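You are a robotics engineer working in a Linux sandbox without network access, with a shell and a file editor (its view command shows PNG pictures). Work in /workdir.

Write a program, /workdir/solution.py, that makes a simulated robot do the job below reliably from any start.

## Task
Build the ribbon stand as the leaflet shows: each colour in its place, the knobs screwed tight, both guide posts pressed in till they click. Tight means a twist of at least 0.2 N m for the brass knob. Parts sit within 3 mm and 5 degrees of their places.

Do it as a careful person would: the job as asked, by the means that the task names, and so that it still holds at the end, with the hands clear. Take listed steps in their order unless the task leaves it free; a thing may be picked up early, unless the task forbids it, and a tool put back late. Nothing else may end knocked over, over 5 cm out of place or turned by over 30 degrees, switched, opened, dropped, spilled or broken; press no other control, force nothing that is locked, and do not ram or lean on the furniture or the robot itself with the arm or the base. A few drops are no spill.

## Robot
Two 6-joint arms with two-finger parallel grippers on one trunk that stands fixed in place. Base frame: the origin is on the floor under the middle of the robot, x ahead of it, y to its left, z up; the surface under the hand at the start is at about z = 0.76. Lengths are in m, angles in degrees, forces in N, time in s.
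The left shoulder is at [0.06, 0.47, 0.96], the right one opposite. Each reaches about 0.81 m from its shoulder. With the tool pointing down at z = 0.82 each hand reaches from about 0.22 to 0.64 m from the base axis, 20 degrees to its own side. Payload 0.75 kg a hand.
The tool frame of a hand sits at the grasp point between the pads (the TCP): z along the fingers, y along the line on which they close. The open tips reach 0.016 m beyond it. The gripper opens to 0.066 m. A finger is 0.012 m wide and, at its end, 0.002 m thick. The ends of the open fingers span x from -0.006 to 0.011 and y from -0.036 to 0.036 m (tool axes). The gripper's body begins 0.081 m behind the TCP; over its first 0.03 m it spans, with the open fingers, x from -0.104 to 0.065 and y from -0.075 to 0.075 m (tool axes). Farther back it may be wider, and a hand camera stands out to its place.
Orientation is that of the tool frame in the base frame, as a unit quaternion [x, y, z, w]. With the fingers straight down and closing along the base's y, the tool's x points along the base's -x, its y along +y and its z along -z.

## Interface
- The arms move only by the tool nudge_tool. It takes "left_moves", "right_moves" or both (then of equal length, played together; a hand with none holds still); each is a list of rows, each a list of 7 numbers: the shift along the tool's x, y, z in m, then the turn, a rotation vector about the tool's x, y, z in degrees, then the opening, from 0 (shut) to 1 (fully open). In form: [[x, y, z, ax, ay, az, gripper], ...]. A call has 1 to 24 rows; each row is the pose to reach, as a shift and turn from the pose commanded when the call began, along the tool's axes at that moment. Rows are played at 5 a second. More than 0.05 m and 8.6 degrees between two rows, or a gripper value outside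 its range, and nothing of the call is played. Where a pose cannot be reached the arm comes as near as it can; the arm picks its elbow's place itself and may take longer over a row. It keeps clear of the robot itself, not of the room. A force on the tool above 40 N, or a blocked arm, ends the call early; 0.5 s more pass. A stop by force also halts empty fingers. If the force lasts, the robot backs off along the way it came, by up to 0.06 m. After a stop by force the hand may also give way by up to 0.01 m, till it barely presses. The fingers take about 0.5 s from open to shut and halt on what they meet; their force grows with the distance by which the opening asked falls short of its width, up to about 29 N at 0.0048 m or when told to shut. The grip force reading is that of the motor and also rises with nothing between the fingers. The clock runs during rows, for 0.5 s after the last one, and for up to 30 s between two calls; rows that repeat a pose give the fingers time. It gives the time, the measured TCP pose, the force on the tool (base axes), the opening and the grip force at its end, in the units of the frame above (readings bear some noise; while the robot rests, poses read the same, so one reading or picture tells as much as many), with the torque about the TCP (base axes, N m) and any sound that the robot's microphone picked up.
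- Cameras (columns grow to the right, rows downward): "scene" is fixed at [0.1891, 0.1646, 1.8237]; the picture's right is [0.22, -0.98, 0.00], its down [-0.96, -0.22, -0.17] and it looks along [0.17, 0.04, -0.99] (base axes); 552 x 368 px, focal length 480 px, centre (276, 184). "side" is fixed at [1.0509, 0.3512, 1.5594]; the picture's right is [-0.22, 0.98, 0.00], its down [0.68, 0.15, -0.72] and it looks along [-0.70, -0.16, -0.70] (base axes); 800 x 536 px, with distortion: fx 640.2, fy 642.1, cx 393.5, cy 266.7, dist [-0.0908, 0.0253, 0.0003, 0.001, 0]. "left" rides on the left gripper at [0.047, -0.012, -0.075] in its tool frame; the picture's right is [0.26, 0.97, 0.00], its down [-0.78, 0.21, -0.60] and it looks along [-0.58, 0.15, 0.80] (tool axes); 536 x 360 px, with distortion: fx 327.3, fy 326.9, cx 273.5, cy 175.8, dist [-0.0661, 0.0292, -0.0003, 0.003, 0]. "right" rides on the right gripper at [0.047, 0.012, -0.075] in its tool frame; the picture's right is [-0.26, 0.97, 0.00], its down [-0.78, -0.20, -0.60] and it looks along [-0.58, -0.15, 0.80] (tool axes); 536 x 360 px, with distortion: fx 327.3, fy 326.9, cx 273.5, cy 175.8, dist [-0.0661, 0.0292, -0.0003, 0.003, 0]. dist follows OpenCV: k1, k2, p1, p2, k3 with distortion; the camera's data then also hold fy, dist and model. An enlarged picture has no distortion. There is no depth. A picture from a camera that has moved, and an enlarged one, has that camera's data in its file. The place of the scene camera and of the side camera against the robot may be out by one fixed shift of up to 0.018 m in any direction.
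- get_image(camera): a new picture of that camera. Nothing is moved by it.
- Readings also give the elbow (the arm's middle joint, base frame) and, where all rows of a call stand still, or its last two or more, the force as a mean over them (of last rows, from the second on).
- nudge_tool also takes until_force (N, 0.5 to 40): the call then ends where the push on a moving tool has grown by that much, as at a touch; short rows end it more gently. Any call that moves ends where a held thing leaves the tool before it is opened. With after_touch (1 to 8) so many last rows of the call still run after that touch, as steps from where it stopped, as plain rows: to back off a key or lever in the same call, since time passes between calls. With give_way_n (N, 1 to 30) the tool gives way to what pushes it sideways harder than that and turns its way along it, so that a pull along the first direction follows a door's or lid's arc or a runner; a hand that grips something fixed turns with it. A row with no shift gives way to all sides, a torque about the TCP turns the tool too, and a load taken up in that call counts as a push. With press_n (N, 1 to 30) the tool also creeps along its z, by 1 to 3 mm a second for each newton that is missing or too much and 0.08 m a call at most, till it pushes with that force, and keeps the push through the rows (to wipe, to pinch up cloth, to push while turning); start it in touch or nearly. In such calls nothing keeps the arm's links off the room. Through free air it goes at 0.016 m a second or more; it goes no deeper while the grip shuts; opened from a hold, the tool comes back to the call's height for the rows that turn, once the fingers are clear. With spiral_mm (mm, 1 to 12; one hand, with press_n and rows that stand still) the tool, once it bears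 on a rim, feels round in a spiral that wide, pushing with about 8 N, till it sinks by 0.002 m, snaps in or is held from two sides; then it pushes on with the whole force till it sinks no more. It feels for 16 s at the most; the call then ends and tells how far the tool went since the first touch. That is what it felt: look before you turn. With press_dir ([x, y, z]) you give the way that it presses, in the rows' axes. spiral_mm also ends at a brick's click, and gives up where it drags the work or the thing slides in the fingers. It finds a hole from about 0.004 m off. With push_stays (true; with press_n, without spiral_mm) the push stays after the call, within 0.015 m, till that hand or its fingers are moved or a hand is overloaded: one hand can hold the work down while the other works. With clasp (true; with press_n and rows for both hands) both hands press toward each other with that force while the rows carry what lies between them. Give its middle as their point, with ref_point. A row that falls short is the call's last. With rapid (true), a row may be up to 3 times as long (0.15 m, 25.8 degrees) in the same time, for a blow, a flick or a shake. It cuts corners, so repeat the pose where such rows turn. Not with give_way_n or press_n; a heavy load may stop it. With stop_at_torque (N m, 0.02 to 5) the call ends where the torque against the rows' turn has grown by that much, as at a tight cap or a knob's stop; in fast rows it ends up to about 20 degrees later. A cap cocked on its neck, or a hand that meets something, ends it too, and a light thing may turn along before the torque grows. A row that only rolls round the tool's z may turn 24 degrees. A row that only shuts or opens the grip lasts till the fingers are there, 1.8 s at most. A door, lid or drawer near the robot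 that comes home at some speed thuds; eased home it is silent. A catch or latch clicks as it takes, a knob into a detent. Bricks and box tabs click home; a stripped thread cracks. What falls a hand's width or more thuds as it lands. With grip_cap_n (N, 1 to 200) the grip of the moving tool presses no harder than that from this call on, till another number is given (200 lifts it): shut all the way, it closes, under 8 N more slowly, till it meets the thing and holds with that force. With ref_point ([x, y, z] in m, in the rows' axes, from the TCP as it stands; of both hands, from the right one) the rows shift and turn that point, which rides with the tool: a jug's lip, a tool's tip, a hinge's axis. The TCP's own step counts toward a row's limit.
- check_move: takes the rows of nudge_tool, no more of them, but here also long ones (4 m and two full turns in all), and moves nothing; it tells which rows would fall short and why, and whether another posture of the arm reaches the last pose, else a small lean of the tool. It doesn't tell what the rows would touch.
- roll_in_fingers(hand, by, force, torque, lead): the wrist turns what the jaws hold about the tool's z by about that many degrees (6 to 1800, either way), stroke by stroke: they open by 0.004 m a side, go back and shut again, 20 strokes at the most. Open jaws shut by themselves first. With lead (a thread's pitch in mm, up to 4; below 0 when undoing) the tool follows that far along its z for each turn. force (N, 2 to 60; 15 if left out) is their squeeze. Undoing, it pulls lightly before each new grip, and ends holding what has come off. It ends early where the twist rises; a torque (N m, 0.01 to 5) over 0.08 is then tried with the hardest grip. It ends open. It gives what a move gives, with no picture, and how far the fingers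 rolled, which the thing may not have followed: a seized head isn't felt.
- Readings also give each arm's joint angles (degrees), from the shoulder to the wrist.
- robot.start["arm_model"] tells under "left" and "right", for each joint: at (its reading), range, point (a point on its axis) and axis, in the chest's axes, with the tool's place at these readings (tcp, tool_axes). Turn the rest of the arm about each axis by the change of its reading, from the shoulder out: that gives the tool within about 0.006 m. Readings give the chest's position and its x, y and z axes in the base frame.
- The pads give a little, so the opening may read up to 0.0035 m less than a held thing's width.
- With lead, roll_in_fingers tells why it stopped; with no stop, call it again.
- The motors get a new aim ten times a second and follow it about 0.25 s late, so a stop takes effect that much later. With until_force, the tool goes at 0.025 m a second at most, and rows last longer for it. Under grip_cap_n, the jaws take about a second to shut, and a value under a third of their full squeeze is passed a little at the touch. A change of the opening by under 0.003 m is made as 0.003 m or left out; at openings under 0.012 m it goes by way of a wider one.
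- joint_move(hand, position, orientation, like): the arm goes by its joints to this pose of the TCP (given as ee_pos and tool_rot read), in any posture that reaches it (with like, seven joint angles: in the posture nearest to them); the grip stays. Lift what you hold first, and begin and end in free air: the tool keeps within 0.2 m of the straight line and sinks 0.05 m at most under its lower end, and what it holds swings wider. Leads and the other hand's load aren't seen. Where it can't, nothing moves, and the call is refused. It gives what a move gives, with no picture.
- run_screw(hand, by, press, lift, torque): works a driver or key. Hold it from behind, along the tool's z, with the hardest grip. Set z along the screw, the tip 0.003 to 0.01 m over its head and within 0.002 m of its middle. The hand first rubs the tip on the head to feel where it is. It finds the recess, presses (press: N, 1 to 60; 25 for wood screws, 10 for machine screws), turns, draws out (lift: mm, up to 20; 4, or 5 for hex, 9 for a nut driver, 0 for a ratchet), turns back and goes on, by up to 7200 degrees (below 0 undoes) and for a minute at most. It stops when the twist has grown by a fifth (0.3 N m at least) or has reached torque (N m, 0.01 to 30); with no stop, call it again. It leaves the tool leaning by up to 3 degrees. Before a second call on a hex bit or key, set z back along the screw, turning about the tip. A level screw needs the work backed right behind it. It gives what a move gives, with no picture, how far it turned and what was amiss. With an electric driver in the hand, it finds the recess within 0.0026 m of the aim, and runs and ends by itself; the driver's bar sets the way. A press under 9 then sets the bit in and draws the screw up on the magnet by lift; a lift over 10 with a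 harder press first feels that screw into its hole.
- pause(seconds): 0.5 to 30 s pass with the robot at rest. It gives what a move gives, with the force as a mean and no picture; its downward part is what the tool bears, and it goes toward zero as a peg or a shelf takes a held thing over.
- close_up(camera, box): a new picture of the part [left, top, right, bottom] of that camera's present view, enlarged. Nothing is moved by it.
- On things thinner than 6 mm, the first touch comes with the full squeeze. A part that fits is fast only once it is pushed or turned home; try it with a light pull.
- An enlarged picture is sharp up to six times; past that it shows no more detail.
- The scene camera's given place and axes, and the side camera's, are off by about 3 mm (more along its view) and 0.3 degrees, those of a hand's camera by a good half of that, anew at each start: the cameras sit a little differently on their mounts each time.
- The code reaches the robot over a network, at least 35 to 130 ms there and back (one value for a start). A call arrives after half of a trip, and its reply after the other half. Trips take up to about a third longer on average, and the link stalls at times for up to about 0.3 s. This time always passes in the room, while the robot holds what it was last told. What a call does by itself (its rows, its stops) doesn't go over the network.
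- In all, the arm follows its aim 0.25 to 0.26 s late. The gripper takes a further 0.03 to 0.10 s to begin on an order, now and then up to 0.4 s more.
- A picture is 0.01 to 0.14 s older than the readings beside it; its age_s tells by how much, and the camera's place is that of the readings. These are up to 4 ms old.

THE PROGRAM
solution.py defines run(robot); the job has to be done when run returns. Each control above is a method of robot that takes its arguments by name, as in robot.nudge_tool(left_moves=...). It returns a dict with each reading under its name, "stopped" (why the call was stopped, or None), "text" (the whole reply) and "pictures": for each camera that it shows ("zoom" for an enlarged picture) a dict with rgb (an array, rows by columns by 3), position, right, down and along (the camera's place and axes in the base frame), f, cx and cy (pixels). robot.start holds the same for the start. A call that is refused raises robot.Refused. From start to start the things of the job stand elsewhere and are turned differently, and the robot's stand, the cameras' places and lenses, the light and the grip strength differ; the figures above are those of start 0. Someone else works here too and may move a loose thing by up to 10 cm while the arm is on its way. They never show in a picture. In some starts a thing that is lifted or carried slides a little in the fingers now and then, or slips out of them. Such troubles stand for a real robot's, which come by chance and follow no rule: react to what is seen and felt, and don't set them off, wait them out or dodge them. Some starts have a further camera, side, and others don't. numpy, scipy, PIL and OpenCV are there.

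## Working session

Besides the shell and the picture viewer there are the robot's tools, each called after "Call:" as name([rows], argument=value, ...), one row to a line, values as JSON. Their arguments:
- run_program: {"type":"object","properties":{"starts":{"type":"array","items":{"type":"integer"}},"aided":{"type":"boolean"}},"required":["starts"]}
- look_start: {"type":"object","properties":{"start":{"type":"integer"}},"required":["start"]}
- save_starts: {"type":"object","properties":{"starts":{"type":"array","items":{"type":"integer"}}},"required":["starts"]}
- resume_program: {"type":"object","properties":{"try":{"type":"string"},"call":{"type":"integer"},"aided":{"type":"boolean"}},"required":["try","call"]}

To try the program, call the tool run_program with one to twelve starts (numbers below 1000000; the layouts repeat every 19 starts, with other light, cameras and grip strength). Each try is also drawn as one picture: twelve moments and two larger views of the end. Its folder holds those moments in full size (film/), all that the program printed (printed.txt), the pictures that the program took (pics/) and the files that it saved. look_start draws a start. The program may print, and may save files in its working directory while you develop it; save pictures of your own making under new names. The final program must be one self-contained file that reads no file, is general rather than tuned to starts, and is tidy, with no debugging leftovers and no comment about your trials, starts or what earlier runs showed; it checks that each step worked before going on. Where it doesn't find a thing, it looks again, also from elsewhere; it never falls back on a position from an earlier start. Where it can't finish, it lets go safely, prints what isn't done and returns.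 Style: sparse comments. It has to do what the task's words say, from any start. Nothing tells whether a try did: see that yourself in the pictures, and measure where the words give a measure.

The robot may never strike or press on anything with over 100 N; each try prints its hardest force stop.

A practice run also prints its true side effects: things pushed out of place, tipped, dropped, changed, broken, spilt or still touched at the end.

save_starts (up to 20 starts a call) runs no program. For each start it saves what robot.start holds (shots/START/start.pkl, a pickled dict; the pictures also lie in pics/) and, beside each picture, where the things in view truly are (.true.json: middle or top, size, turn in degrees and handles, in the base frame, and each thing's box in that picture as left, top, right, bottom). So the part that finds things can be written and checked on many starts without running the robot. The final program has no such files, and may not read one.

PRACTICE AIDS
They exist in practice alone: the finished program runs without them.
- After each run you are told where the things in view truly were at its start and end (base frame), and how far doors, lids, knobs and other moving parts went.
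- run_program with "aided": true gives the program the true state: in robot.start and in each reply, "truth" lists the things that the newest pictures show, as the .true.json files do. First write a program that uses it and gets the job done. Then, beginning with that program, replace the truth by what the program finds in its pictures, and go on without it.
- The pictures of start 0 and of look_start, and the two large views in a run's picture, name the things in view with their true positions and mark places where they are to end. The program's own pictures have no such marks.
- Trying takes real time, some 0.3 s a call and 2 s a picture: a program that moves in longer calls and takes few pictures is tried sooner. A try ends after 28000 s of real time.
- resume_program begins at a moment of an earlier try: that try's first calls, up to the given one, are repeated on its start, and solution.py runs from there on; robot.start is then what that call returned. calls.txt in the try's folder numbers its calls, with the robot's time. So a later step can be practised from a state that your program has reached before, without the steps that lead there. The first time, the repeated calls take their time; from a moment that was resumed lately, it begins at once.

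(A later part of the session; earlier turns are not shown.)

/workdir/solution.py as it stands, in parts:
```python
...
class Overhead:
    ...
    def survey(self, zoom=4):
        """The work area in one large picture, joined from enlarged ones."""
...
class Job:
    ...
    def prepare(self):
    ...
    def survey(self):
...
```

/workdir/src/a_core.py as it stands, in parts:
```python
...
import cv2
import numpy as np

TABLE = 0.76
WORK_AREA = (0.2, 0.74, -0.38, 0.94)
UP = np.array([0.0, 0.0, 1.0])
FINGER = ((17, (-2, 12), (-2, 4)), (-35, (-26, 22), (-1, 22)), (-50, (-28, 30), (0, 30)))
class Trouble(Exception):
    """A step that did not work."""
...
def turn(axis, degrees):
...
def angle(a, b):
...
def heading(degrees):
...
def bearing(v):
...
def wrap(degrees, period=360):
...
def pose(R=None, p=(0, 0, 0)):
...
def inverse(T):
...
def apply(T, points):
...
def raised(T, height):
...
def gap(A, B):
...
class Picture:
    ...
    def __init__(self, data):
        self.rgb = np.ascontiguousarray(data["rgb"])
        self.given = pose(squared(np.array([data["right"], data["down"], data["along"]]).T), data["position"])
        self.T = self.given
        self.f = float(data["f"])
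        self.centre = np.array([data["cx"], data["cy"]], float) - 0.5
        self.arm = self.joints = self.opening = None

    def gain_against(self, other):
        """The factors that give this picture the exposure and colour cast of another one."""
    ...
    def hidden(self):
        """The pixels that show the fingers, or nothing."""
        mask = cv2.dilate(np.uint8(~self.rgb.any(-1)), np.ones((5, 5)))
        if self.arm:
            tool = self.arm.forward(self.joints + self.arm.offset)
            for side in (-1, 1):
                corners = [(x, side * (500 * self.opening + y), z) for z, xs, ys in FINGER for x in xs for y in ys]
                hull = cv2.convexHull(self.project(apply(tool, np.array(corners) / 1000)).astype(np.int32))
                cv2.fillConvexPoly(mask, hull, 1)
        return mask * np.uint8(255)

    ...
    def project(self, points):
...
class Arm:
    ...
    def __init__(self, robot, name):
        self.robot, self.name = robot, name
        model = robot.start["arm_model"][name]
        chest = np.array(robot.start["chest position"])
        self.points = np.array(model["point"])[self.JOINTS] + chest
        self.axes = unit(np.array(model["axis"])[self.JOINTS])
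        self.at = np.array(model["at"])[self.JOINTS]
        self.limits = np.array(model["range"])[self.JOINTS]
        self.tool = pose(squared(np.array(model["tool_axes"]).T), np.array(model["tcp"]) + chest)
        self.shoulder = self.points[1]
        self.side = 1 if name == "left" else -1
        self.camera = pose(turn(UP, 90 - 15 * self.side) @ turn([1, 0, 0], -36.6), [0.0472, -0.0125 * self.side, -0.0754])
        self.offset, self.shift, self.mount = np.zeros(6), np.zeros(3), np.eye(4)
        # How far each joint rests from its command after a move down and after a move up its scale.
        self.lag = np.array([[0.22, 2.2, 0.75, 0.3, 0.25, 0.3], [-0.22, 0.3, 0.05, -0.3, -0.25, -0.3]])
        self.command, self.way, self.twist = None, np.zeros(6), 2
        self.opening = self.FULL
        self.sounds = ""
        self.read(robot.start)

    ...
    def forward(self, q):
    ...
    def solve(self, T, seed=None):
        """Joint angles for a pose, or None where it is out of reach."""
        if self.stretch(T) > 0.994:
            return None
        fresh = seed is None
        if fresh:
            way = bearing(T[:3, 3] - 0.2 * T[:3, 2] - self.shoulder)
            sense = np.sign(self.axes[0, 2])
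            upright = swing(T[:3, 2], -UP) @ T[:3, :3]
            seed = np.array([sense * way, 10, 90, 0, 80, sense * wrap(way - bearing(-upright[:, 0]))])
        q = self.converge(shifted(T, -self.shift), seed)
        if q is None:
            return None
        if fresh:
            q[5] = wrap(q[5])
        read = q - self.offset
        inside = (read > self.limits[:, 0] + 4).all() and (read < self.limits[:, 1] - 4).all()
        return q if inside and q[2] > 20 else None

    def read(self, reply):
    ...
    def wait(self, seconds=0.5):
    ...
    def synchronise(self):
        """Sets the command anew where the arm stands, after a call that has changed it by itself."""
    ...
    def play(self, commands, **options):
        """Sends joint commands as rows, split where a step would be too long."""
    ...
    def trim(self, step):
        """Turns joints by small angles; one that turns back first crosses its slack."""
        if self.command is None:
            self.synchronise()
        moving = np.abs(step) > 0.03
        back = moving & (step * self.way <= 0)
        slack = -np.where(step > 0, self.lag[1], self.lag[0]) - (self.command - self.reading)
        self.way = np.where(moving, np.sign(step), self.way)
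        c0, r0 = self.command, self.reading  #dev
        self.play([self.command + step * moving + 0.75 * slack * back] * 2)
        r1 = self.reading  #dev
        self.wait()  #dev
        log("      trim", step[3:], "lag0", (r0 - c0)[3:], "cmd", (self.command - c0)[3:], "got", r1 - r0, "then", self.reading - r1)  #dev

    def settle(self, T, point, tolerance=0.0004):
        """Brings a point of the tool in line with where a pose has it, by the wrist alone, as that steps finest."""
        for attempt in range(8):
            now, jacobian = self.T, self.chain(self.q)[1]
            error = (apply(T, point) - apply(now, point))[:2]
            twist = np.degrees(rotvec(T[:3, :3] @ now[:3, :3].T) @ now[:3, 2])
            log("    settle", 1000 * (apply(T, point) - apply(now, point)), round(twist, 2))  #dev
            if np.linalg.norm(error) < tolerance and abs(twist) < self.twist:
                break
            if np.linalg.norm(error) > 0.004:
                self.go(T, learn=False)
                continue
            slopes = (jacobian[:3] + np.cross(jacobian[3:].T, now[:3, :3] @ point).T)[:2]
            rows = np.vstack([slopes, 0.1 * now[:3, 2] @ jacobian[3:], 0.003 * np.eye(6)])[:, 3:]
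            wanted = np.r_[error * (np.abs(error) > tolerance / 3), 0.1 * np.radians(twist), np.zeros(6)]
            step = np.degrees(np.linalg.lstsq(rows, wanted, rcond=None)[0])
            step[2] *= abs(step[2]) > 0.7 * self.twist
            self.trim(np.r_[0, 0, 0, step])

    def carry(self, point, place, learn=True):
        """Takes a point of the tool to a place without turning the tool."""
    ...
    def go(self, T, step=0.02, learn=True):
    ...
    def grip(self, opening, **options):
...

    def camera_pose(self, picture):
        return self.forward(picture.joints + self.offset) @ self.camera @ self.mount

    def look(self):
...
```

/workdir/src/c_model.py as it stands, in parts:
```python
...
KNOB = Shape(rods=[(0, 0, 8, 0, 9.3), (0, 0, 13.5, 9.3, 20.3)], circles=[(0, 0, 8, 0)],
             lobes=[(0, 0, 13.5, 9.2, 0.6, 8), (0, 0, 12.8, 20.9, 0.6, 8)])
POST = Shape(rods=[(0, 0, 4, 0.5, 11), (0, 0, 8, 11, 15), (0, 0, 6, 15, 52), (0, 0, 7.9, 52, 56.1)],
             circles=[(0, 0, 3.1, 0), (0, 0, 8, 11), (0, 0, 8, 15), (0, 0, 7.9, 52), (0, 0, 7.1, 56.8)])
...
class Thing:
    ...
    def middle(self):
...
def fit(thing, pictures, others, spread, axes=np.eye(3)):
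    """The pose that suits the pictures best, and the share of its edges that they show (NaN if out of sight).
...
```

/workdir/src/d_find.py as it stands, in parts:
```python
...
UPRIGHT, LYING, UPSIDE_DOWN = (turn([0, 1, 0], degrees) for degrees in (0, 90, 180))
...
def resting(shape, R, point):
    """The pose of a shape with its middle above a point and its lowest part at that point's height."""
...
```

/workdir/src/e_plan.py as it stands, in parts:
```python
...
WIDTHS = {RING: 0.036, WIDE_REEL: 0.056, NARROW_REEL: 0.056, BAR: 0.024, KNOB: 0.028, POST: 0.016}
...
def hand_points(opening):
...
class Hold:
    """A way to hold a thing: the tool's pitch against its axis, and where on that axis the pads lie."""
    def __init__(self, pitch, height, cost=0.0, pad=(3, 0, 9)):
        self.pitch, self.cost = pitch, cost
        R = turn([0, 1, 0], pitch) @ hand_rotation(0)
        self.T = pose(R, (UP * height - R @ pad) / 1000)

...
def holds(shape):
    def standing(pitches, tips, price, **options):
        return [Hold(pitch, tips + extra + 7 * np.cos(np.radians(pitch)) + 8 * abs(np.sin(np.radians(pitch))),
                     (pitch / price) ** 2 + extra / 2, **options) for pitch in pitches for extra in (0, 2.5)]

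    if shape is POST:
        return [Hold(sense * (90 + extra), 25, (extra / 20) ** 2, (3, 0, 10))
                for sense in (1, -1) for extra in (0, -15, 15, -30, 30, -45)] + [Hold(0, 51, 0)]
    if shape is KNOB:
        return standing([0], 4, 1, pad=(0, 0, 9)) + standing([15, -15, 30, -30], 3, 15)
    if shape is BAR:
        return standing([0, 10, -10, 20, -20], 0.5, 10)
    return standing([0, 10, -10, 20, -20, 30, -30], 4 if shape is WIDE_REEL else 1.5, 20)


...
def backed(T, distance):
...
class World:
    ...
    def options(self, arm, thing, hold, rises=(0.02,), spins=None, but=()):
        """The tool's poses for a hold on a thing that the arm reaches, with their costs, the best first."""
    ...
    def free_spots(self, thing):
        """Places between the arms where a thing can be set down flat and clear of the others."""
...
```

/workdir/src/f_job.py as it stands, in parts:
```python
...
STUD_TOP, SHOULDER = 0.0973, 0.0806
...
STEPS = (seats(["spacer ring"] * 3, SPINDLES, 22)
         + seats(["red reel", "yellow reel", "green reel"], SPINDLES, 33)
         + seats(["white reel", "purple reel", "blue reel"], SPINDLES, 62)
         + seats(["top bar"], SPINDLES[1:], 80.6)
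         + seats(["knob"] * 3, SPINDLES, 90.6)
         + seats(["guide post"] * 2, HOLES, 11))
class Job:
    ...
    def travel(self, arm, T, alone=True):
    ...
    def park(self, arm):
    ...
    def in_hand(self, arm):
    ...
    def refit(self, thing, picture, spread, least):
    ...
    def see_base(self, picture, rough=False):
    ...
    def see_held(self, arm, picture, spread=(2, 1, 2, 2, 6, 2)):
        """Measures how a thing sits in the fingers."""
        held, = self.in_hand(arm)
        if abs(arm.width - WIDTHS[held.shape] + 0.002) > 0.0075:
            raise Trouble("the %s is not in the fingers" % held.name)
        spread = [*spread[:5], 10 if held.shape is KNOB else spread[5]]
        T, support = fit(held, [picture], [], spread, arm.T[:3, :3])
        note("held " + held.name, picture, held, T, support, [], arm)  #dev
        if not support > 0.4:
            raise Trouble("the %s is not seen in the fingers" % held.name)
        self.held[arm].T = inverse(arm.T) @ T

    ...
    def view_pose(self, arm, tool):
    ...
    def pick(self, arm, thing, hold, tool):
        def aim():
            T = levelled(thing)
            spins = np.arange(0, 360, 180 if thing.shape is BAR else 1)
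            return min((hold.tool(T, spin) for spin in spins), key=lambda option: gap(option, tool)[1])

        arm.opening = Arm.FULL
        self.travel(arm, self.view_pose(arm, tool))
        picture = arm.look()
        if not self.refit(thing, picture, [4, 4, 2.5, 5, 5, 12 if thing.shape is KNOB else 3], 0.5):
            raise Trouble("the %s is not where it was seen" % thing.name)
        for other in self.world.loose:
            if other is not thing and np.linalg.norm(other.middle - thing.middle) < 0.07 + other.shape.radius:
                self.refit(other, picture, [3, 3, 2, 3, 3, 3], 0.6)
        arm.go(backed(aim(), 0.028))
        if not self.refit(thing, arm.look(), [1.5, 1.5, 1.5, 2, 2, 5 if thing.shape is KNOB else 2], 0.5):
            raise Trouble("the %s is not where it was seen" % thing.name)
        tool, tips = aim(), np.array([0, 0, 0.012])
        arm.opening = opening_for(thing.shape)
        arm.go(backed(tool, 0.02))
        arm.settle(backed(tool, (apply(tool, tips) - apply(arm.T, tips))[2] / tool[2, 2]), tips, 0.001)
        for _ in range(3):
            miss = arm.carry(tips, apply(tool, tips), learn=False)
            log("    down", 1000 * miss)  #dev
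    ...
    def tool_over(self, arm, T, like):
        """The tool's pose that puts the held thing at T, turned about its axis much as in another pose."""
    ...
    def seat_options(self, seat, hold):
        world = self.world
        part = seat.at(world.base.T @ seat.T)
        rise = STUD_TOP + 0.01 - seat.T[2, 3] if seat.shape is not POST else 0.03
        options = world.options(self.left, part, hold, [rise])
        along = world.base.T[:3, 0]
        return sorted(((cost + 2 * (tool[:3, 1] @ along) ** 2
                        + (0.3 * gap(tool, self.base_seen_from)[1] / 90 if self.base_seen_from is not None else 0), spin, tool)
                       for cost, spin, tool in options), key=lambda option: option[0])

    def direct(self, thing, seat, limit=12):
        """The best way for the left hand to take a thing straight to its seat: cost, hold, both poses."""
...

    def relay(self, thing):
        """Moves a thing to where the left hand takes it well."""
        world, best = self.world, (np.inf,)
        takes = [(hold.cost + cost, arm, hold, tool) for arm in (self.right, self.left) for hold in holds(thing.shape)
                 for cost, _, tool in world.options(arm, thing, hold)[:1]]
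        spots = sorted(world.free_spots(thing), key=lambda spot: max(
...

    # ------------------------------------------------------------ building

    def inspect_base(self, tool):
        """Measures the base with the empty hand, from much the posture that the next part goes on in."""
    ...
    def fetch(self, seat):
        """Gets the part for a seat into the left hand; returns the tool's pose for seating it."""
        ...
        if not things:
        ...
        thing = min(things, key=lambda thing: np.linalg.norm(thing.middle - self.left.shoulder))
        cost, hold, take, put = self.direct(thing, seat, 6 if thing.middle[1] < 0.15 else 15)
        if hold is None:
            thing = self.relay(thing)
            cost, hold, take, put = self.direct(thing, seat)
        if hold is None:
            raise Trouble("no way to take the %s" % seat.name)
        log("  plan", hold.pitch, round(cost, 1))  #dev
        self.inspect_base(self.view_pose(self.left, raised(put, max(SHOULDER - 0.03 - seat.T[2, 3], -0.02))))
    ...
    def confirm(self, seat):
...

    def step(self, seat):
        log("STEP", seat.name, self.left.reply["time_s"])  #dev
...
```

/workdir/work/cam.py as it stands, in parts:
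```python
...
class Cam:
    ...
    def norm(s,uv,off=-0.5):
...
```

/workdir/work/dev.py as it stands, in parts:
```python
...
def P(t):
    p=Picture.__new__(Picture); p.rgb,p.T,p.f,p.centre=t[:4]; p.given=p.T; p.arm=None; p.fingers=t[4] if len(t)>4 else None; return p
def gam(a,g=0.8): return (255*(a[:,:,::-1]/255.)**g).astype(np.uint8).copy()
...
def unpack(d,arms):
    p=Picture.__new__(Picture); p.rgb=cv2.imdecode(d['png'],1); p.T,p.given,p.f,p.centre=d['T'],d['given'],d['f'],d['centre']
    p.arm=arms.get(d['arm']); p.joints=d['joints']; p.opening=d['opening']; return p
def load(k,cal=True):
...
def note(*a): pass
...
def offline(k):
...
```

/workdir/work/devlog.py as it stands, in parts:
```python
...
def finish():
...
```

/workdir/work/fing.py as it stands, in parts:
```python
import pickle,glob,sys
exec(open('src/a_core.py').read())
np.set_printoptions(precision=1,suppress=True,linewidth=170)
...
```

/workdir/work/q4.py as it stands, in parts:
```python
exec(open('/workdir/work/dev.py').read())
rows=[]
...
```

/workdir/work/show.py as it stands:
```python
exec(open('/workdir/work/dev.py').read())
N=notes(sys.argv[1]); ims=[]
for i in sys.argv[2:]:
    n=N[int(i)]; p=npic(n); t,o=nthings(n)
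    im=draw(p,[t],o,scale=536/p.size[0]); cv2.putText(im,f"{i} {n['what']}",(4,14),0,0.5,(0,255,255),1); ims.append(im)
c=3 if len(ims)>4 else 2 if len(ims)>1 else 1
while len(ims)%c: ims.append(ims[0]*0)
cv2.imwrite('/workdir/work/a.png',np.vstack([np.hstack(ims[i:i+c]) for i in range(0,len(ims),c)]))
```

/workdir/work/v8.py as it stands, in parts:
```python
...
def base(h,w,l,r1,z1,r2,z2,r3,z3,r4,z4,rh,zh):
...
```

```bash
cd /workdir && python - <<'E'
s=open('src/a_core.py').read()
s=s.replace('''        c0, r0 = self.command, self.reading  #dev
''','').replace('''        r1 = self.reading  #dev
        self.wait()  #dev
        log("      trim", step[3:], "lag0", (r0 - c0)[3:], "cmd", (self.command - c0)[3:], "got", r1 - r0, "then", self.reading - r1)  #dev
''','')
s=s.replace("def settle(self, T, point, tolerance=0.0004):","def settle(self, T, point, tolerance=0.0005):")
s=s.replace('''    def camera_pose(self, picture):''','''    def nudge(self, shifts, **options):
        """Plain rows, for the calls in which the robot sets its own command."""
        rows = [[*shift, 0, 0, 0, self.opening / self.FULL] for shift in np.array(shifts, float).tolist()]
        self.command = None
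        return self.read(self.robot.nudge_tool(**{self.name + "_moves": rows}, **options))

    def camera_pose(self, picture):''')
s=s.replace('''            seed = np.array([sense * way, 10, 90, 0, 80, sense * wrap(way - bearing(-upright[:, 0]))])
''','''            seed = np.array([sense * way, 10, 90, 0, 80 - 45 * T[:3, 2] @ heading(way),
                             sense * wrap(way - bearing(-upright[:, 0]))])
''')
s=s.replace('''        self.arm = self.joints = self.opening = None
''','''        self.arm = self.joints = self.opening = None
        self.other_hands = []
''')
old=s[s.index('        if self.arm:\n            tool = self.arm.forward'):s.index('        return mask * np.uint8(255)')]
new='''        hands = [(self.arm.forward(self.joints + self.arm.offset), self.opening)] if self.arm else []
        for (tool, opening), side in itertools.product(hands + self.other_hands, (-1, 1)):
            corners = [(x, side * (500 * opening + y), z) for z, xs, ys in FINGER for x in xs for y in ys]
            hull = cv2.convexHull(self.project(apply(tool, np.array(corners) / 1000)).astype(np.int32))
            cv2.fillConvexPoly(mask, hull, 1)
'''
s=s.replace(old,new)
s=s.replace("import numpy as np\n","import numpy as np\nfrom scipy.spatial import cKDTree\n")
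open('src/a_core.py','w').write(s)

s=open('src/e_plan.py').read()
old=s[s.index('    if shape is POST:\n        return [Hold(sense'):s.index('    if shape is KNOB:')]
new='''    if shape is POST:
        return [Hold(0, 53)] + [
            Hold(sense * (90 + lean), 24 if lean > -40 else 36, (lean / 20) ** 2, (3, 0, 9.5 + abs(lean) / 12))
            for sense in (1, -1) for lean in (0, -15, 15, -30, 30, -45)]
'''
s=s.replace(old,new)
s=s.replace("self.pitch, self.cost = pitch, cost","self.pitch, self.height, self.cost = pitch, height, cost")
open('src/e_plan.py','w').write(s)

s=open('src/f_job.py').read()
old=s[s.index('    def relay(self, thing):'):s.index('    # ------------------------------------------------------------ building')]
new='''    def relay(self, thing, taker, wanted):
        """Moves a thing to where a hand takes it well with one of the holds wanted."""
        world, best = self.world, (np.inf,)
        giver = self.left if taker is self.right else self.right
        takes = [(hold.cost + cost, arm, hold, tool) for arm in (giver, taker) for hold in holds(thing.shape)
                 for cost, _, tool in world.options(arm, thing, hold)[:1]]
        spots = sorted(world.free_spots(thing), key=lambda spot: max(
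            np.linalg.norm((spot[0] - taker.shoulder)[:2]), 0.53) + 0.5 * max(
            np.linalg.norm((spot[0] - giver.shoulder)[:2]), 0.55) - spot[1])
        turns = [turn(UP, yaw) @ LYING for yaw in range(0, 360, 45)] if thing.shape is POST else [UPRIGHT]
        for cost, arm, hold, tool in sorted(takes, key=lambda take: take[0])[:4]:
            for (rank, (spot, _)), R in itertools.product(enumerate(spots[:8]), turns):
                if cost + 0.1 * rank < best[0] - 0.3:
                    there = thing.at(resting(thing.shape, R, spot))
                    for extra, _, put in world.options(arm, there, hold, but=[thing])[:1]:
                        again = min([next_hold.cost + option[0] for next_hold in wanted
                                     for option in world.options(taker, there, next_hold, but=[thing])], default=np.inf)
                        if cost + 0.1 * rank + extra + again < best[0]:
                            best = (cost + 0.1 * rank + extra + again, arm, hold, tool, there.T, put)
        if len(best) == 1:
            raise Trouble("no way to bring the %s nearer" % thing.name)
        _, arm, hold, tool, T, put = best
        log("  relay", arm.name, hold.pitch, round(best[0], 1), T[:3, 3] * 1000)  #dev
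        self.pick(arm, thing, hold, tool)
        return self.set_down(arm, T, put)

    def meeting(self, hold):
        """Where the hands meet with a post that the right one has in this hold: the post's pose and both tools'."""
        best, cap = (np.inf,), holds(POST)[0]
        points = hand_points(0.03)
        body = points[points[:, 2] < -0.04]
        for towards, spin in itertools.product((75, 100, 125), range(0, 360, 15)):
            T = pose(turn(heading(towards + 90), 38), [0.34, 0, 0.9])
            right = hold.tool(T, spin)
            q = self.right.solve(right) if angle(right[:3, 2], -UP) < 72 else None
            if q is None or q[4] < 15:
                continue
            tree = cKDTree(apply(right, points))
            for left in (cap.tool(T, spin) for spin in range(0, 360, 30)):
                p = self.left.solve(left)
                if p is not None:
                    room = tree.query(apply(left, body))[0].min()
                    cost = (0.03 / room) ** 4 + sum((joints[5] / 165) ** 8 + (joints[3] / 60) ** 2 for joints in (p, q))
                    best = min(best, (cost, T, right, left), key=lambda option: option[0])
        return best

    def hand_over(self, post):
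        """Takes a post by its shaft with the right hand and passes it, cap first, to the left one."""
        world, left, right = self.world, self.left, self.right
        wanted = [hold for hold in holds(POST) if abs(hold.pitch) >= 75]

        def takes():
            return sorted(((hold.cost + cost, hold, tool) for hold in wanted
                           for cost, _, tool in world.options(right, post, hold)[:1] if hold.cost + cost < 8),
                          key=lambda take: take[0])

        if not takes():
            post = self.relay(post, right, wanted[:1] + wanted[4:5])
        if not takes():
            raise Trouble("no way to take the guide post")
        _, hold, tool = takes()[0]
        cost, T, offer, take = self.meeting(hold)
        log("  handover", hold.pitch, round(takes()[0][0], 1), round(cost, 1))  #dev
        self.pick(right, post, hold, tool)
        self.travel(right, self.tool_over(right, T, offer))
        self.see_held(right, right.look())
        left.opening = 0.04
        self.travel(left, backed(take, 0.06), alone=False)
        cap, tips = holds(POST)[0], np.array([0, 0, 0.012])
        for distance, spread in ((0.03, [5, 5, 5, 2, 2, 2]), (0.015, [1.5, 1.5, 1.5, 1, 1, 1])):
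            picture = left.look()
            right.read(left.reply)
            picture.other_hands = [(right.T, right.width)]
            if distance > 0.02:
                post, = self.in_hand(right)
            T, support = fit(post, [picture], [], spread)
            note("offered post", picture, post, T, support, [])  #dev
            if not support > 0.4:
                raise Trouble("the guide post is not seen in the right hand")
            post.T = T
            take = min((cap.tool(T, spin) for spin in range(360)), key=lambda option: gap(option, take)[1])
            left.opening = 0.032
            left.go(backed(take, distance), 0.01)
        left.go(take, 0.007)
        log("    at cap", 1000 * apply(inverse(take), left.T[:3, 3]))  #dev
        left.settle(take, tips, 0.001)
        left.grip(0)
        log("  gripped", left.width, 1000 * apply(inverse(take), left.T[:3, 3]))  #dev
        if left.width < 0.01:
            raise Trouble("the left hand missed the guide post")
        self.held[left] = post.at(inverse(left.T) @ post.T)
        right.grip(0.034)
        self.held[right] = None
        right.go(backed(right.T, 0.07))
        self.park(right)
        self.see_held(left, left.look(), (2, 1, 2, 2, 5, 1))

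'''
s=s.replace(old,new)
s=s.replace("            thing = self.relay(thing)\n","            thing = self.relay(thing, self.left, holds(thing.shape)[:1])\n")
s=s.replace('''        cost, hold, take, put = self.direct(thing, seat, 6 if thing.middle[1] < 0.15 else 15)
''','''        cost, hold, take, put = self.direct(thing, seat, 6 if thing.middle[1] < 0.15 else 15)
        if hold is None and seat.shape is POST:
            put = self.seat_options(seat, holds(POST)[0])[0][2]
            self.inspect_base(self.view_pose(self.left, raised(put, -0.04)))
            self.hand_over(thing)
            return put
''')
s=s.replace("rise = STUD_TOP + 0.01 - seat.T[2, 3] if seat.shape is not POST else 0.03","rise = STUD_TOP + 0.007 - seat.T[2, 3] if seat.shape is not POST else 0.025")
s=s.replace("        if abs(arm.width - WIDTHS[held.shape] + 0.002) > 0.0075:","        if not WIDTHS[held.shape] - 0.009 < arm.width < WIDTHS[held.shape] + 0.004:")
old=s[s.index('    def step(self, seat):'):]
new='''    def screw(self, seat, put):
        arm, world, level = self.left, self.world, seat.T[2, 3]

        def at(height):
            return self.tool_over(arm, world.base.T @ raised(seat.T, height - level), put)

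        self.travel(arm, at(STUD_TOP + 0.012))
        picture = arm.look()
        self.see_held(arm, picture, (1.5, 0.3, 1.5, 1, 4, 1))
        self.see_base(picture)
        foot = self.held[arm].T[:3, 3]
        arm.go(at(STUD_TOP + 0.005), 0.007)
        arm.settle(at(STUD_TOP + 0.005), foot)
        miss = arm.carry(foot, apply(at(STUD_TOP - 0.005), foot), learn=False)
        log("    on stud", 1000 * miss)  #dev
        for k in range(3):
            reply = arm.read(self.robot.roll_in_fingers(hand="left", by=1800, force=15, torque=0.3, lead=1.25))
            log(reply["text"], [k for k in reply if "left" not in k and "right" not in k])  #dev
            log("    at", 1000 * (apply(inverse(world.base.T), apply(arm.T, foot)) - seat.T[:3, 3]))  #dev
            if reply["stopped"] or "tight" in reply["text"] or "twist" in reply["text"]:
                break
        self.held[arm], arm.opening = None, 0.045
        arm.nudge([[0, 0, 0], [0, 0, -0.02], [0, 0, -0.04]])
        arm.synchronise()
        self.confirm(seat)

    def press(self, seat, put):
        arm, world, level = self.left, self.world, seat.T[2, 3]

        def at(height):
            return self.tool_over(arm, world.base.T @ raised(seat.T, height - level), put)

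        self.travel(arm, at(0.04))
        picture = arm.look()
        self.see_held(arm, picture, (1.5, 0.3, 1.5, 1, 4, 1))
        self.see_base(picture)
        foot = self.held[arm].T[:3, 3]
        arm.go(at(0.027), 0.007)
        arm.settle(at(0.027), foot)
        miss = arm.carry(foot, apply(at(0.012), foot), learn=False)
        log("    in hole", 1000 * miss)  #dev
        for force in (8, 15, 22, 30):
            reply = arm.nudge([[0, 0, 0]] * 12, press_n=force)
            log(force, reply["text"][:700])  #dev
            log("    at", 1000 * (apply(inverse(world.base.T), apply(arm.T, foot)) - seat.T[:3, 3]))  #dev
            if "click" in reply["text"]:
                break
        self.see_held(arm, arm.look(), (1.5, 0.3, 3, 1, 4, 1))
        self.held[arm], arm.opening = None, 0.03
        arm.nudge([[0, 0, 0]] * 4 + [[0, 0, -0.02], [0, 0, -0.04]])
        arm.synchronise()
        self.confirm(seat)

    def step(self, seat):
        log("STEP", seat.name, self.left.reply["time_s"])  #dev
        put = self.fetch(seat)
        {KNOB: self.screw, POST: self.press}.get(seat.shape, self.thread)(seat, put)
'''
s=s.replace(old,new)
open('src/f_job.py','w').write(s)
s=open('work/dev.py').read()
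s=s.replace("p.arm=None; p.fingers","p.arm=None; p.other_hands=[]; p.fingers").replace("p.opening=d['opening']; return p","p.opening=d['opening']; p.other_hands=[]; return p")
open('work/dev.py','w').write(s)
E
cat > work/p1.py <<'E'
exec(open('/workdir/work/dev.py').read())
def log(*a): print(*a,end=' ')
class Done(Exception): pass
for k in map(int,sys.argv[2:]):
    j=offline(k); w=j.world; t0=time.time(); print(k,end=': ')
    def pick(arm,thing,hold,tool): w.loose.remove(thing); j.tmp=thing
    def set_down(arm,T,tool):
        t=j.tmp.at(T); w.loose.append(t); return t
    def over(*a): raise Done()
    j.pick,j.set_down,j.inspect_base,j.tool_over=pick,set_down,lambda *a:None,over
    for i,seat in enumerate(STEPS):
        try:
            if i<int(sys.argv[1]): w.loose.remove([t for t in w.loose if t.name==seat.name][0])
            else: j.fetch(seat)
        except Trouble as e: print('TROUBLE',e,end=' ')
        except Done: pass
        w.placed.append(seat)
    print(round(time.time()-t0),'s',flush=True)
E
export OMP_NUM_THREADS=1; (python work/p1.py 13 0 1 2 3 4 5 6 7 8 > work/c0.txt 2>&1 & python work/p1.py 13 9 10 11 12 13 14 15 16 17 18 > work/c1.txt 2>&1; wait); cat work/c0.txt work/c1.txt | sed 's/  plan/ p/g; s/  relay/ R/g; s/  */ /g'
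```

```text
0: handover -90 0.2 1.2 handover -90 0.7 1.2 2 s
1: handover -90 0.3 1.2 handover 90 0.3 1.0 2 s
2: handover -90 0.8 1.2 handover -90 0.3 1.2 2 s
3: handover 90 0.5 1.0 handover 90 0.4 1.0 1 s
4: handover -90 0.0 1.2 handover -90 0.6 1.2 2 s
5: handover -90 0.6 1.2 R right -45 8.2 [385.01 -65.01 773.95] handover -90 0.0 1.2 6 s
6: handover -90 0.6 1.2 handover -90 0.3 1.2 2 s
7: handover 90 0.4 1.0 handover 90 0.7 1.0 2 s
8: R left 90 4.4 [291.7 45. 773.56] handover -90 0.1 1.2 handover -105 5.4 1.3 2 s
9: handover -105 3.4 1.3 handover -90 0.0 1.2 2 s
10: handover -90 0.4 1.2 handover 90 0.4 1.0 2 s
11: handover -90 0.4 1.2 handover -90 5.0 1.2 2 s
12: handover -90 0.4 1.2 handover -90 0.3 1.2 2 s
13: R left 90 6.4 [380. -28.3 776.18] handover -90 0.8 1.2 handover -75 1.3 19.1 8 s
14: handover -90 4.3 1.2 handover -75 0.7 19.1 2 s
15: handover 90 0.2 1.0 handover -90 4.5 1.2 1 s
16: handover 75 2.6 1.6 handover 90 1.1 1.0 2 s
17: handover 90 2.1 1.0 handover 90 0.3 1.0 2 s
18: handover -90 0.2 1.2 handover 90 3.6 1.0 2 s
```

```bash
cd /workdir && cat > work/t1.py <<'E'
def run(robot):
    job = Job(robot)
    try:
        job.prepare()
        job.survey()
        for seat in STEPS[9:]:
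            for attempt in range(2):
                try:
                    job.step(seat)
                    break
                except Trouble as e:
                    log("TROUBLE", e); print(e)
                    if job.held[job.left] or job.held[job.right] or attempt: raise
                    job.survey()
        job.park(job.left)
    except Exception:
        log(traceback.format_exc())
    finish()
E
cat src/*.py work/devlog.py work/t1.py > solution.py && python -c "import ast;ast.parse(open('solution.py').read())"
```

```text
(no output)
```

Call:
run_program(starts=[1902,1916])

```text
start 1902: the program ran to its end; ended at 686 s after 266 calls; force stops 1, the hardest at 46 N; side effects: none; picture: runs/015_start1902/film.png
truly, at the start (base frame, m): ribbon stand base middle [0.405, 0.278, 0.808], turned 172.0 degrees; spacer ring middle [0.395, 0.618, 0.773], turned 71.0 degrees; wide red reel middle [0.318, 0.608, 0.782], turned -90.0 degrees; narrow white reel middle [0.507, 0.086, 0.776], turned 35.0 degrees; spacer ring middle [0.39, 0.8, 0.765], turned 166.0 degrees; wide yellow reel middle [0.271, 0.741, 0.781], turned -125.0 degrees; narrow purple reel middle [0.341, -0.076, 0.775], turned -144.0 degrees; spacer ring middle [0.401, 0.476, 0.773], turned 47.0 degrees; wide green reel middle [0.362, 0.687, 0.782], turned -90.0 degrees; narrow blue reel middle [0.4, 0.094, 0.776], turned -90.0 degrees; top bar middle [0.448, 0.608, 0.781], turned -90.0 degrees; brass knob middle [0.286, 0.038, 0.778], turned 148.0 degrees; brass knob middle [0.317, 0.111, 0.778], turned 28.0 degrees; brass knob middle [0.339, 0.058, 0.778], turned -135.0 degrees; guide post middle [0.435, -0.01, 0.776], turned 66.0 degrees; guide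 post middle [0.473, -0.117, 0.768], turned 97.0 degrees
truly, at the end (base frame, m): ribbon stand base middle [0.406, 0.273, 0.808], turned -167.0 degrees; spacer ring middle [0.395, 0.618, 0.773], turned 71.0 degrees; wide red reel middle [0.318, 0.608, 0.782], turned -90.0 degrees; narrow white reel middle [0.507, 0.086, 0.776], turned 35.0 degrees; spacer ring middle [0.39, 0.8, 0.765], turned 166.0 degrees; wide yellow reel middle [0.271, 0.741, 0.781], turned -125.0 degrees; narrow purple reel middle [0.341, -0.076, 0.775], turned -144.0 degrees; spacer ring middle [0.401, 0.476, 0.773], turned 47.0 degrees; wide green reel middle [0.362, 0.687, 0.782], turned -90.0 degrees; narrow blue reel middle [0.4, 0.094, 0.776], turned -90.0 degrees; top bar middle [0.409, 0.255, 0.845], turned -168.0 degrees; brass knob middle [0.41, 0.256, 0.866], turned 143.0 degrees; brass knob middle [0.49, 0.274, 0.866], turned -111.0 degrees; brass knob middle [0.424, 0.144, 0.77], turned -5.0 degrees; guide post middle [0.433, -0.009, 0.776], turned 153.0 degrees; guide post middle [0.473, -0.117, 0.768], turned 97.0 degrees
the base is not where it was
no knob was found
no knob was found

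start 1916: the program ran to its end; ended at 272 s after 137 calls; force stops 0; side effects: none; picture: runs/015_start1916/film.png
truly, at the start (base frame, m): ribbon stand base middle [0.407, 0.338, 0.808], turned -14.0 degrees; spacer ring middle [0.376, 0.789, 0.765], turned 81.0 degrees; wide red reel middle [0.32, 0.618, 0.782], turned -94.0 degrees; narrow white reel middle [0.481, 0.104, 0.776], turned -99.0 degrees; spacer ring middle [0.469, 0.755, 0.771], turned 123.0 degrees; wide yellow reel middle [0.269, 0.528, 0.781], turned -1.0 degrees; narrow purple reel middle [0.302, 0.138, 0.776], turned -57.0 degrees; spacer ring middle [0.386, 0.566, 0.773], turned 57.0 degrees; wide green reel middle [0.302, 0.755, 0.782], turned -162.0 degrees; narrow blue reel middle [0.402, 0.116, 0.776], turned -99.0 degrees; top bar middle [0.449, 0.609, 0.781], turned -94.0 degrees; brass knob middle [0.359, 0.009, 0.778], turned -127.0 degrees; brass knob middle [0.367, 0.056, 0.778], turned 162.0 degrees; brass knob middle [0.436, 0.022, 0.778], turned -24.0 degrees; guide post middle [0.462, -0.025, 0.776], turned 114.0 degrees; guide post middle [0.356, -0.053, 0.771], turned -116.0 degrees
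truly, at the end (base frame, m): ribbon stand base middle [0.407, 0.338, 0.808], turned -14.0 degrees; spacer ring middle [0.376, 0.789, 0.765], turned 81.0 degrees; wide red reel middle [0.32, 0.618, 0.782], turned -94.0 degrees; narrow white reel middle [0.481, 0.104, 0.776], turned -99.0 degrees; spacer ring middle [0.469, 0.755, 0.771], turned 123.0 degrees; wide yellow reel middle [0.269, 0.528, 0.781], turned -1.0 degrees; narrow purple reel middle [0.302, 0.138, 0.776], turned -57.0 degrees; spacer ring middle [0.386, 0.566, 0.773], turned 57.0 degrees; wide green reel middle [0.302, 0.755, 0.782], turned -162.0 degrees; narrow blue reel middle [0.402, 0.116, 0.776], turned -99.0 degrees; top bar middle [0.449, 0.609, 0.781], turned -94.0 degrees; brass knob middle [0.359, 0.009, 0.778], turned -127.0 degrees; brass knob middle [0.367, 0.056, 0.778], turned 162.0 degrees; brass knob middle [0.436, 0.022, 0.778], turned -24.0 degrees; guide post middle [0.462, -0.025, 0.776], turned 114.0 degrees; guide post middle [0.356, -0.053, 0.771], turned -116.0 degrees
the top bar is not where it was seen
the top bar is not where it was seen
```

```bash
cd /workdir && grep -vE "found|settle|calib" runs/015_start1902/log.txt | sed 's/  */ /g' | awk '/STEP knob/{f=1} f' | grep -vE "^(left|right|chest)" | cut -c1-420 | head -90; grep "#" runs/015_start1916/log.txt
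```

```text
STEP knob 255.0
 plan 0 0.0
 #9 fit knob 0.85 [-0.8 0.1 2.1] [0.4 0.8 0.7] 
 #10 fit blue reel 0.89 [0. 0. 1.9] [ 0.2 0.1 -0. ] 
 #11 fit knob nan [0. 0. 0.] [0. 0. 0.] 
 #12 fit knob 0.59 [ 0.9 -0.8 0.2] [ 1.3 -0.1 -0.9] 
 #13 fit knob 0.77 [-0.4 0.4 0.4] [ 0.6 0.6 -0.1] 
 down [-0.62 0.8 -0.22]
 gripped 0.0261 33.4
 #14 held knob 0.89 [-0.4 -0.1 0.9] [ 0. 1. -0.3] G [-0.6 -0. 19.7] [-0.02 -0. -1. ] w 26.1
 #15 held knob 0.83 [-0.1 -0. -0.1] [-0. -0.5 -1. ] G [-0.8 -0.1 19.6] [-0.01 -0. -1. ] w 26.1
 #16 fit base 0.93 [ 0.1 -0.1 0.2] [ 0. -0.1 -0. ] 
 on stud [ 0.45 -0.19 3.04]
 HEARD left 310.8 {} the arm has no room for the strokes []
time_s: 310.8
fingers rolled: 194.0
strokes: 5
stopped: the arm has no room for the strokes ['stopped', 'text', 'time_s', 'chest position', 'chest axes', 'fingers rolled', 'strokes', 'pictures']
 at [ 0.88 -0.31 9.28]
 #17 fit base 0.75 [-0. 0.5 -0.6] [-0.2 -0.1 -0.1] 
 #18 fit knob 0.77 [-1. 0. 2.1] [ 0.6 -1.8 -10.3] 
 seated True [ 0.7 -0.01 2.07] 1.9
STEP knob 314.1
 plan 0 0.5
 #19 fit base 0.76 [-0.1 -0.4 -0.3] [-0.1 0.1 0.1] 
 #20 fit knob 0.71 [-0.5 0.6 1.7] [ 2.2 1.5 -1.4] 
 #21 fit knob 0.58 [0.4 0.7 0.8] [ 2. 1.3 -0.7] 
 #22 fit knob 0.79 [ 0. 0.7 -0. ] [-0. 0.7 0.4] 
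 down [-0.51 -0.44 0.81]
 gripped 0.0261 32.8
 #23 held knob 0.88 [-0.1 -0.1 -0.4] [ 0.2 2.7 -0.3] G [ 0.5 -0.1 20. ] [-0.04 0. -1. ] w 26.1
 #24 held knob 0.88 [ 0.1 -0. -0.3] [-0. -0.5 0.2] G [ 0.6 -0.2 19.6] [-0.04 0. -1. ] w 26.1
 #25 fit base 0.79 [-0.3 0.1 0. ] [ 0.1 0. -0. ] 
 on stud [ 1.4 -1.01 3.89]
time_s: 407.6
fingers rolled: 64.0
strokes: 2 ['stopped', 'text', 'time_s', 'chest position', 'chest axes', 'fingers rolled', 'strokes', 'pictures']
 at [-3.67 1.32 -4.45]
time_s: 469.0
fingers rolled: 99.0
strokes: 3 ['stopped', 'text', 'time_s', 'chest position', 'chest axes', 'fingers rolled', 'strokes', 'pictures']
 at [-7.72 1.91 -7.08]
 HEARD left 513.3 {} the grip shut on nothing []
time_s: 513.3
fingers rolled: 0.0
strokes: 0
stopped: the grip shut on nothing ['stopped', 'text', 'time_s', 'chest position', 'chest axes', 'fingers rolled', 'strokes', 'pictures']
 at [ -8.28 1.42 -28.86]
 #26 fit base 0.19 [ 0.5 -0.7 -0.2] [-0.1 -0.1 -0.1] 
TROUBLE the base is not where it was
STEP knob 525.9
 plan 0 0.1
 #27 fit base 0.84 [-0.1 0.6 -0.3] [0.1 0. 0. ] 
 #28 fit knob 0.73 [-0.6 1.5 1.6] [ 7. 2.6 -12. ] 
 #29 fit blue reel 0.93 [-0.3 0.7 2.2] [ 0.2 -0.1 0. ] 
 #30 fit knob 0.71 [-0.3 0.2 0. ] [ 0.4 0.4 -0.3] 
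 down [-0.82 0.12 -1.32]
 gripped 0.0261 33.0
 #31 held knob 0.88 [ 0.4 -0.4 2.1] [-0.4 2. -1.4] G [ 0.2 -0.4 20.6] [-0.04 -0.01 -1. ] w 26.1
 #32 held knob 0.69 [ 1.2 -0. 1.9] [ 0. 1.7 -1.6] G [ 1.7 -0.4 22.5] [-0.07 -0.01 -1. ] w 26.1
 #33 fit base 0.93 [ 0.1 -0.1 0. ] [-0. 0. -0.1] 
 HEARD left 573.4 {} stopped in row 4 (left hand): the force on the tool passed its limit at 46 N (the readings are from after the stop); the commanded pose is now the measured one []
 on stud [ 4.23 -2.25 21.19]
 HEARD left 673.6 {} the grip shut on nothing []
time_s: 673.6
stops so far: 1, the hardest at 46 N
fingers rolled: 644.0
strokes: 7
stopped: the grip shut on nothing ['stopped', 'text', 'time_s', 'chest position', 'chest axes', 'stops so far', 'fingers rolled', 'strokes', 'pictures']
 at [-5.03 11.94 33.11]
 #34 fit base 0.66 [-0.6 -0.7 -0. ] [0. 0. 0.2] 
 #35 fit knob 0.46 [ 0.4 -0.5 1.3] [-0.1 0.3 3.5] 
 seated True [-0.22 0.56 1.32] 0.4
STEP knob 676.8
STEP knob 684.8
Traceback (most recent call last):
 File "solution.py", line 1544, in run
 job.step(seat)
 ~~~~~~~~^^^^^^
 File "solution.py", line 1508, in step
 put = self.fetch(seat)
 File "solution.py", line 1397, in fetch

  #0 fit base 0.56 [-1.5  0.4  2.9] [0.3 0.4 0. ] 
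  #1 fit top bar 0.49 [ 8.4 -0.4 -0.3] [ 0.9 -1.9  0. ] 
  #2 fit base 0.58 [-1.2  0.   2.2] [0.3 0.1 0. ] 
  #3 fit top bar 0.47 [-0.1  1.6  1. ] [-0.3  0.6 -0. ] 
```

```bash
cd /workdir && python work/show.py 015_start1916 1 3 && cp work/a.png work/b.png && python work/show.py 015_start1902 18 26 27 34 && python -c "
import cv2,numpy as np
cv2.imwrite('work/a.png',np.vstack([cv2.imread('work/b.png'),cv2.imread('work/a.png')]))"; cat runs/015_start1902/printed.txt | head; ls runs/015_start1902; grep roll runs/015_start1902/calls.txt
```

```text
the base is not where it was
no knob was found
no knob was found
calls.txt
film
film.png
log.txt
notes.pkl
pics
printed.txt
solution.py
162 310.8 s roll_in_fingers
192 407.6 s roll_in_fingers
193 469.0 s roll_in_fingers
194 513.3 s roll_in_fingers
245 673.6 s roll_in_fingers
```

View /workdir/work/a.png

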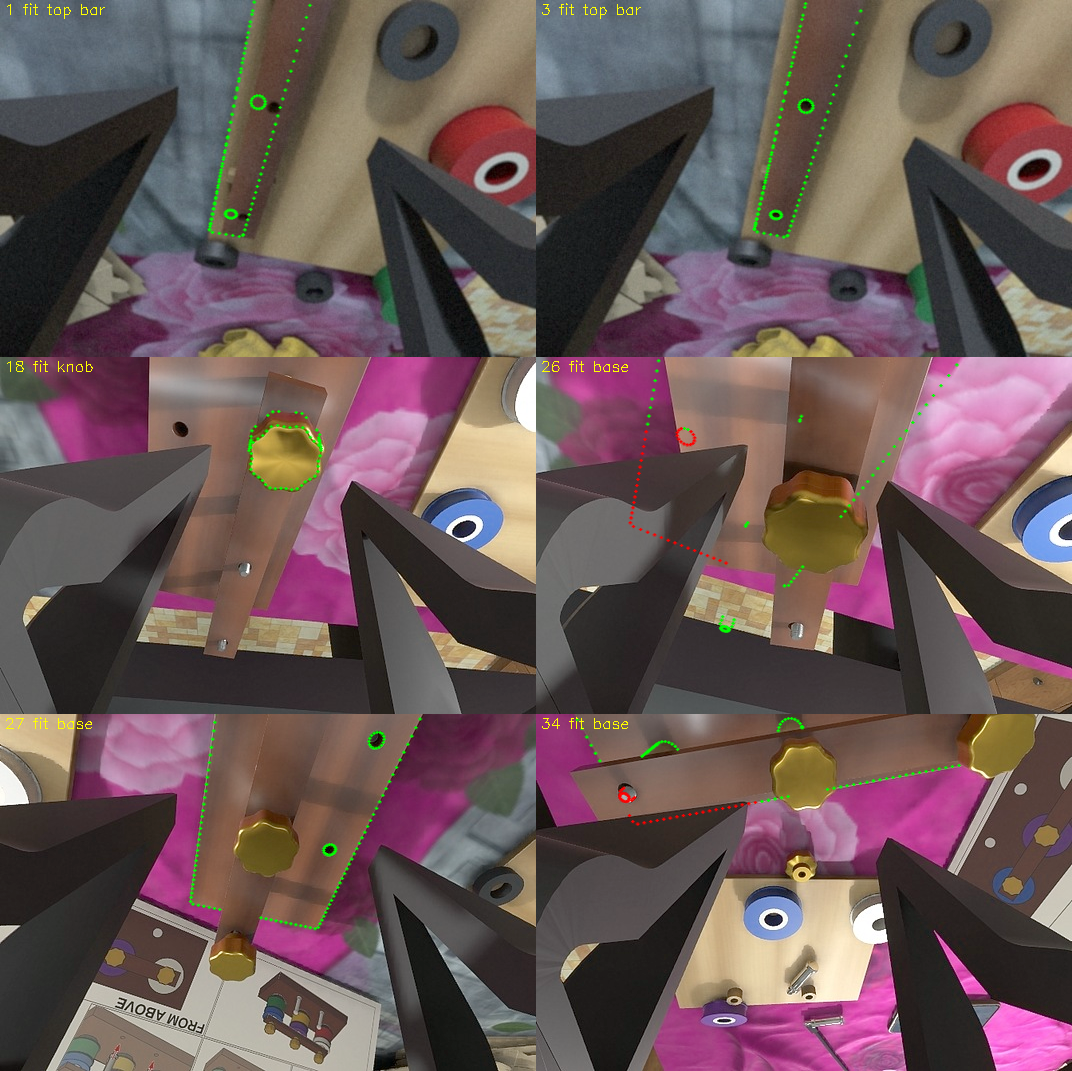

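```bash
cd /workdir && python - <<'E'
s=open('src/a_core.py').read()
s=s.replace('''    def nudge(self, shifts, **options):''','''    def relax(self, joints=slice(None)):
        """Puts the command in the middle of the joints' slack, so that they do not creep on."""
        command = self.command.copy()
        command[joints], self.way[joints] = (self.reading - self.lag.mean(0))[joints], 0
        return command

    def roll(self, degrees, step=23.5, **options):
        """Turns the last joint alone, about the tool's z."""
        turns = np.linspace(0, degrees, int(abs(degrees) / step) + 2)[1:]
        rows = [[0, 0, 0, 0, 0, float(a), self.opening / self.FULL] for a in turns]
        reply = self.read(self.robot.nudge_tool(**{self.name + "_moves": rows}, **options))
        self.command = None if reply["stopped"] else self.command + [0, 0, 0, 0, 0, degrees * self.hand]
        return reply

    def nudge(self, shifts, **options):''')
s=s.replace('''        self.side = 1 if name == "left" else -1
''','''        self.side = 1 if name == "left" else -1
        self.hand = np.sign(self.axes[5] @ self.tool[:3, 2])
''')
s=s.replace('''        return self.play([self.command + step * moving + 0.75 * slack * back] * 2)''','''XX''').replace('''        self.play([self.command + step * moving + 0.75 * slack * back] * 2)''','''        command = self.command + step * moving + 0.75 * slack * back
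        command[:3] = np.where(moving, command, self.relax(slice(3)))[:3]
        self.way = np.where(moving, np.sign(step), self.way)
        self.play([command] * 2)''').replace('''        self.way = np.where(moving, np.sign(step), self.way)
        command = self.command + step''','''        command = self.command + step''')
open('src/a_core.py','w').write(s)
s=open('src/f_job.py').read()
old=s[s.index('        for k in range(3):\n            reply = arm.read(self.robot.roll_in'):s.index('    def press(self')]
new='''        def state(what):
            r = arm.reply
            log("    ", what, "j6 %.1f lag %.2f tq %.2f w %.1f g %.0f" % (arm.reading[5], (arm.reading - arm.command)[5], np.array(r["left_ft_torque"]) @ arm.T[:3, 2], 1000 * arm.width, r["left_grip_force"]),
                np.round(1000 * (apply(inverse(world.base.T), apply(arm.T, foot)) - seat.T[:3, 3]), 1))
        state("down")
        arm.roll(-160 - arm.reading[5] * arm.hand)
        state("back")
        tight = False
        for stroke in range(9):
            for k in range(16):
                arm.roll(20)
                if k % 4 == 3 or abs((arm.reading - arm.command)[5]) > 0.7: state("turn")
                if abs((arm.reading - arm.command)[5]) > 1.0:
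                    tight = True
                    break
            if tight:
                for k in range(8):
                    arm.roll(3)
                    state("tighten")
            arm.play([arm.relax()])
            arm.grip(0.04)
            state("open")
            if tight:
                break
            arm.roll(-320)
            state("back")
            if stroke % 2 == 0:
                part = seat.at(arm.T @ self.held[arm].T)
                self.refit(part, arm.look(), [1.5, 1.5, 2, 2, 2, 15], 0.4)
                log("    knob at", 1000 * (apply(inverse(world.base.T), part.T[:3, 3]) - seat.T[:3, 3]), (inverse(world.base.T) @ part.T)[:3, 2])
            arm.grip(0)
            state("shut")
        self.held[arm] = None
        arm.go(raised(arm.T, 0.03))
        self.travel(arm, at(STUD_TOP + 0.012))
        self.confirm(seat)

'''
s=s.replace(old,new)
s=s.replace("[4, 4, 2.5, 5, 5, 12 if thing.shape is KNOB else 3], 0.5)","[4, 4, 2.5, 5, 5, 12 if thing.shape is KNOB else 3], 0.4)").replace("[1.5, 1.5, 1.5, 2, 2, 5 if thing.shape is KNOB else 2], 0.5)","[1.5, 1.5, 1.5, 2, 2, 5 if thing.shape is KNOB else 2], 0.4)")
s=s.replace("        picture = arm.look()\n        self.see_base(picture)\n        self.base_seen_from","        picture = arm.look()\n        self.see_base(picture, seat.shape is KNOB)\n        self.base_seen_from")
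open('src/f_job.py','w').write(s)
s=open('work/t1.py').read()
s=s.replace("STEPS[9:]","(STEPS[9:11] + STEPS[13:] if robot.start['left_ee_pos'][0] > 0 else [])")
open('work/t1.py','w').write(s)
E
grep -n "XX" src/a_core.py; sed -n '/def trim/,/def settle/p' src/a_core.py; cat src/*.py work/devlog.py work/t1.py > solution.py && python -c "import ast;ast.parse(open('solution.py').read())"
```

```text
    def trim(self, step):
        """Turns joints by small angles; one that turns back first crosses its slack."""
        if self.command is None:
            self.synchronise()
        moving = np.abs(step) > 0.03
        back = moving & (step * self.way <= 0)
        slack = -np.where(step > 0, self.lag[1], self.lag[0]) - (self.command - self.reading)
        command = self.command + step * moving + 0.75 * slack * back
        command[:3] = np.where(moving, command, self.relax(slice(3)))[:3]
        self.way = np.where(moving, np.sign(step), self.way)
        self.play([command] * 2)

    def settle(self, T, point, tolerance=0.0005):
```

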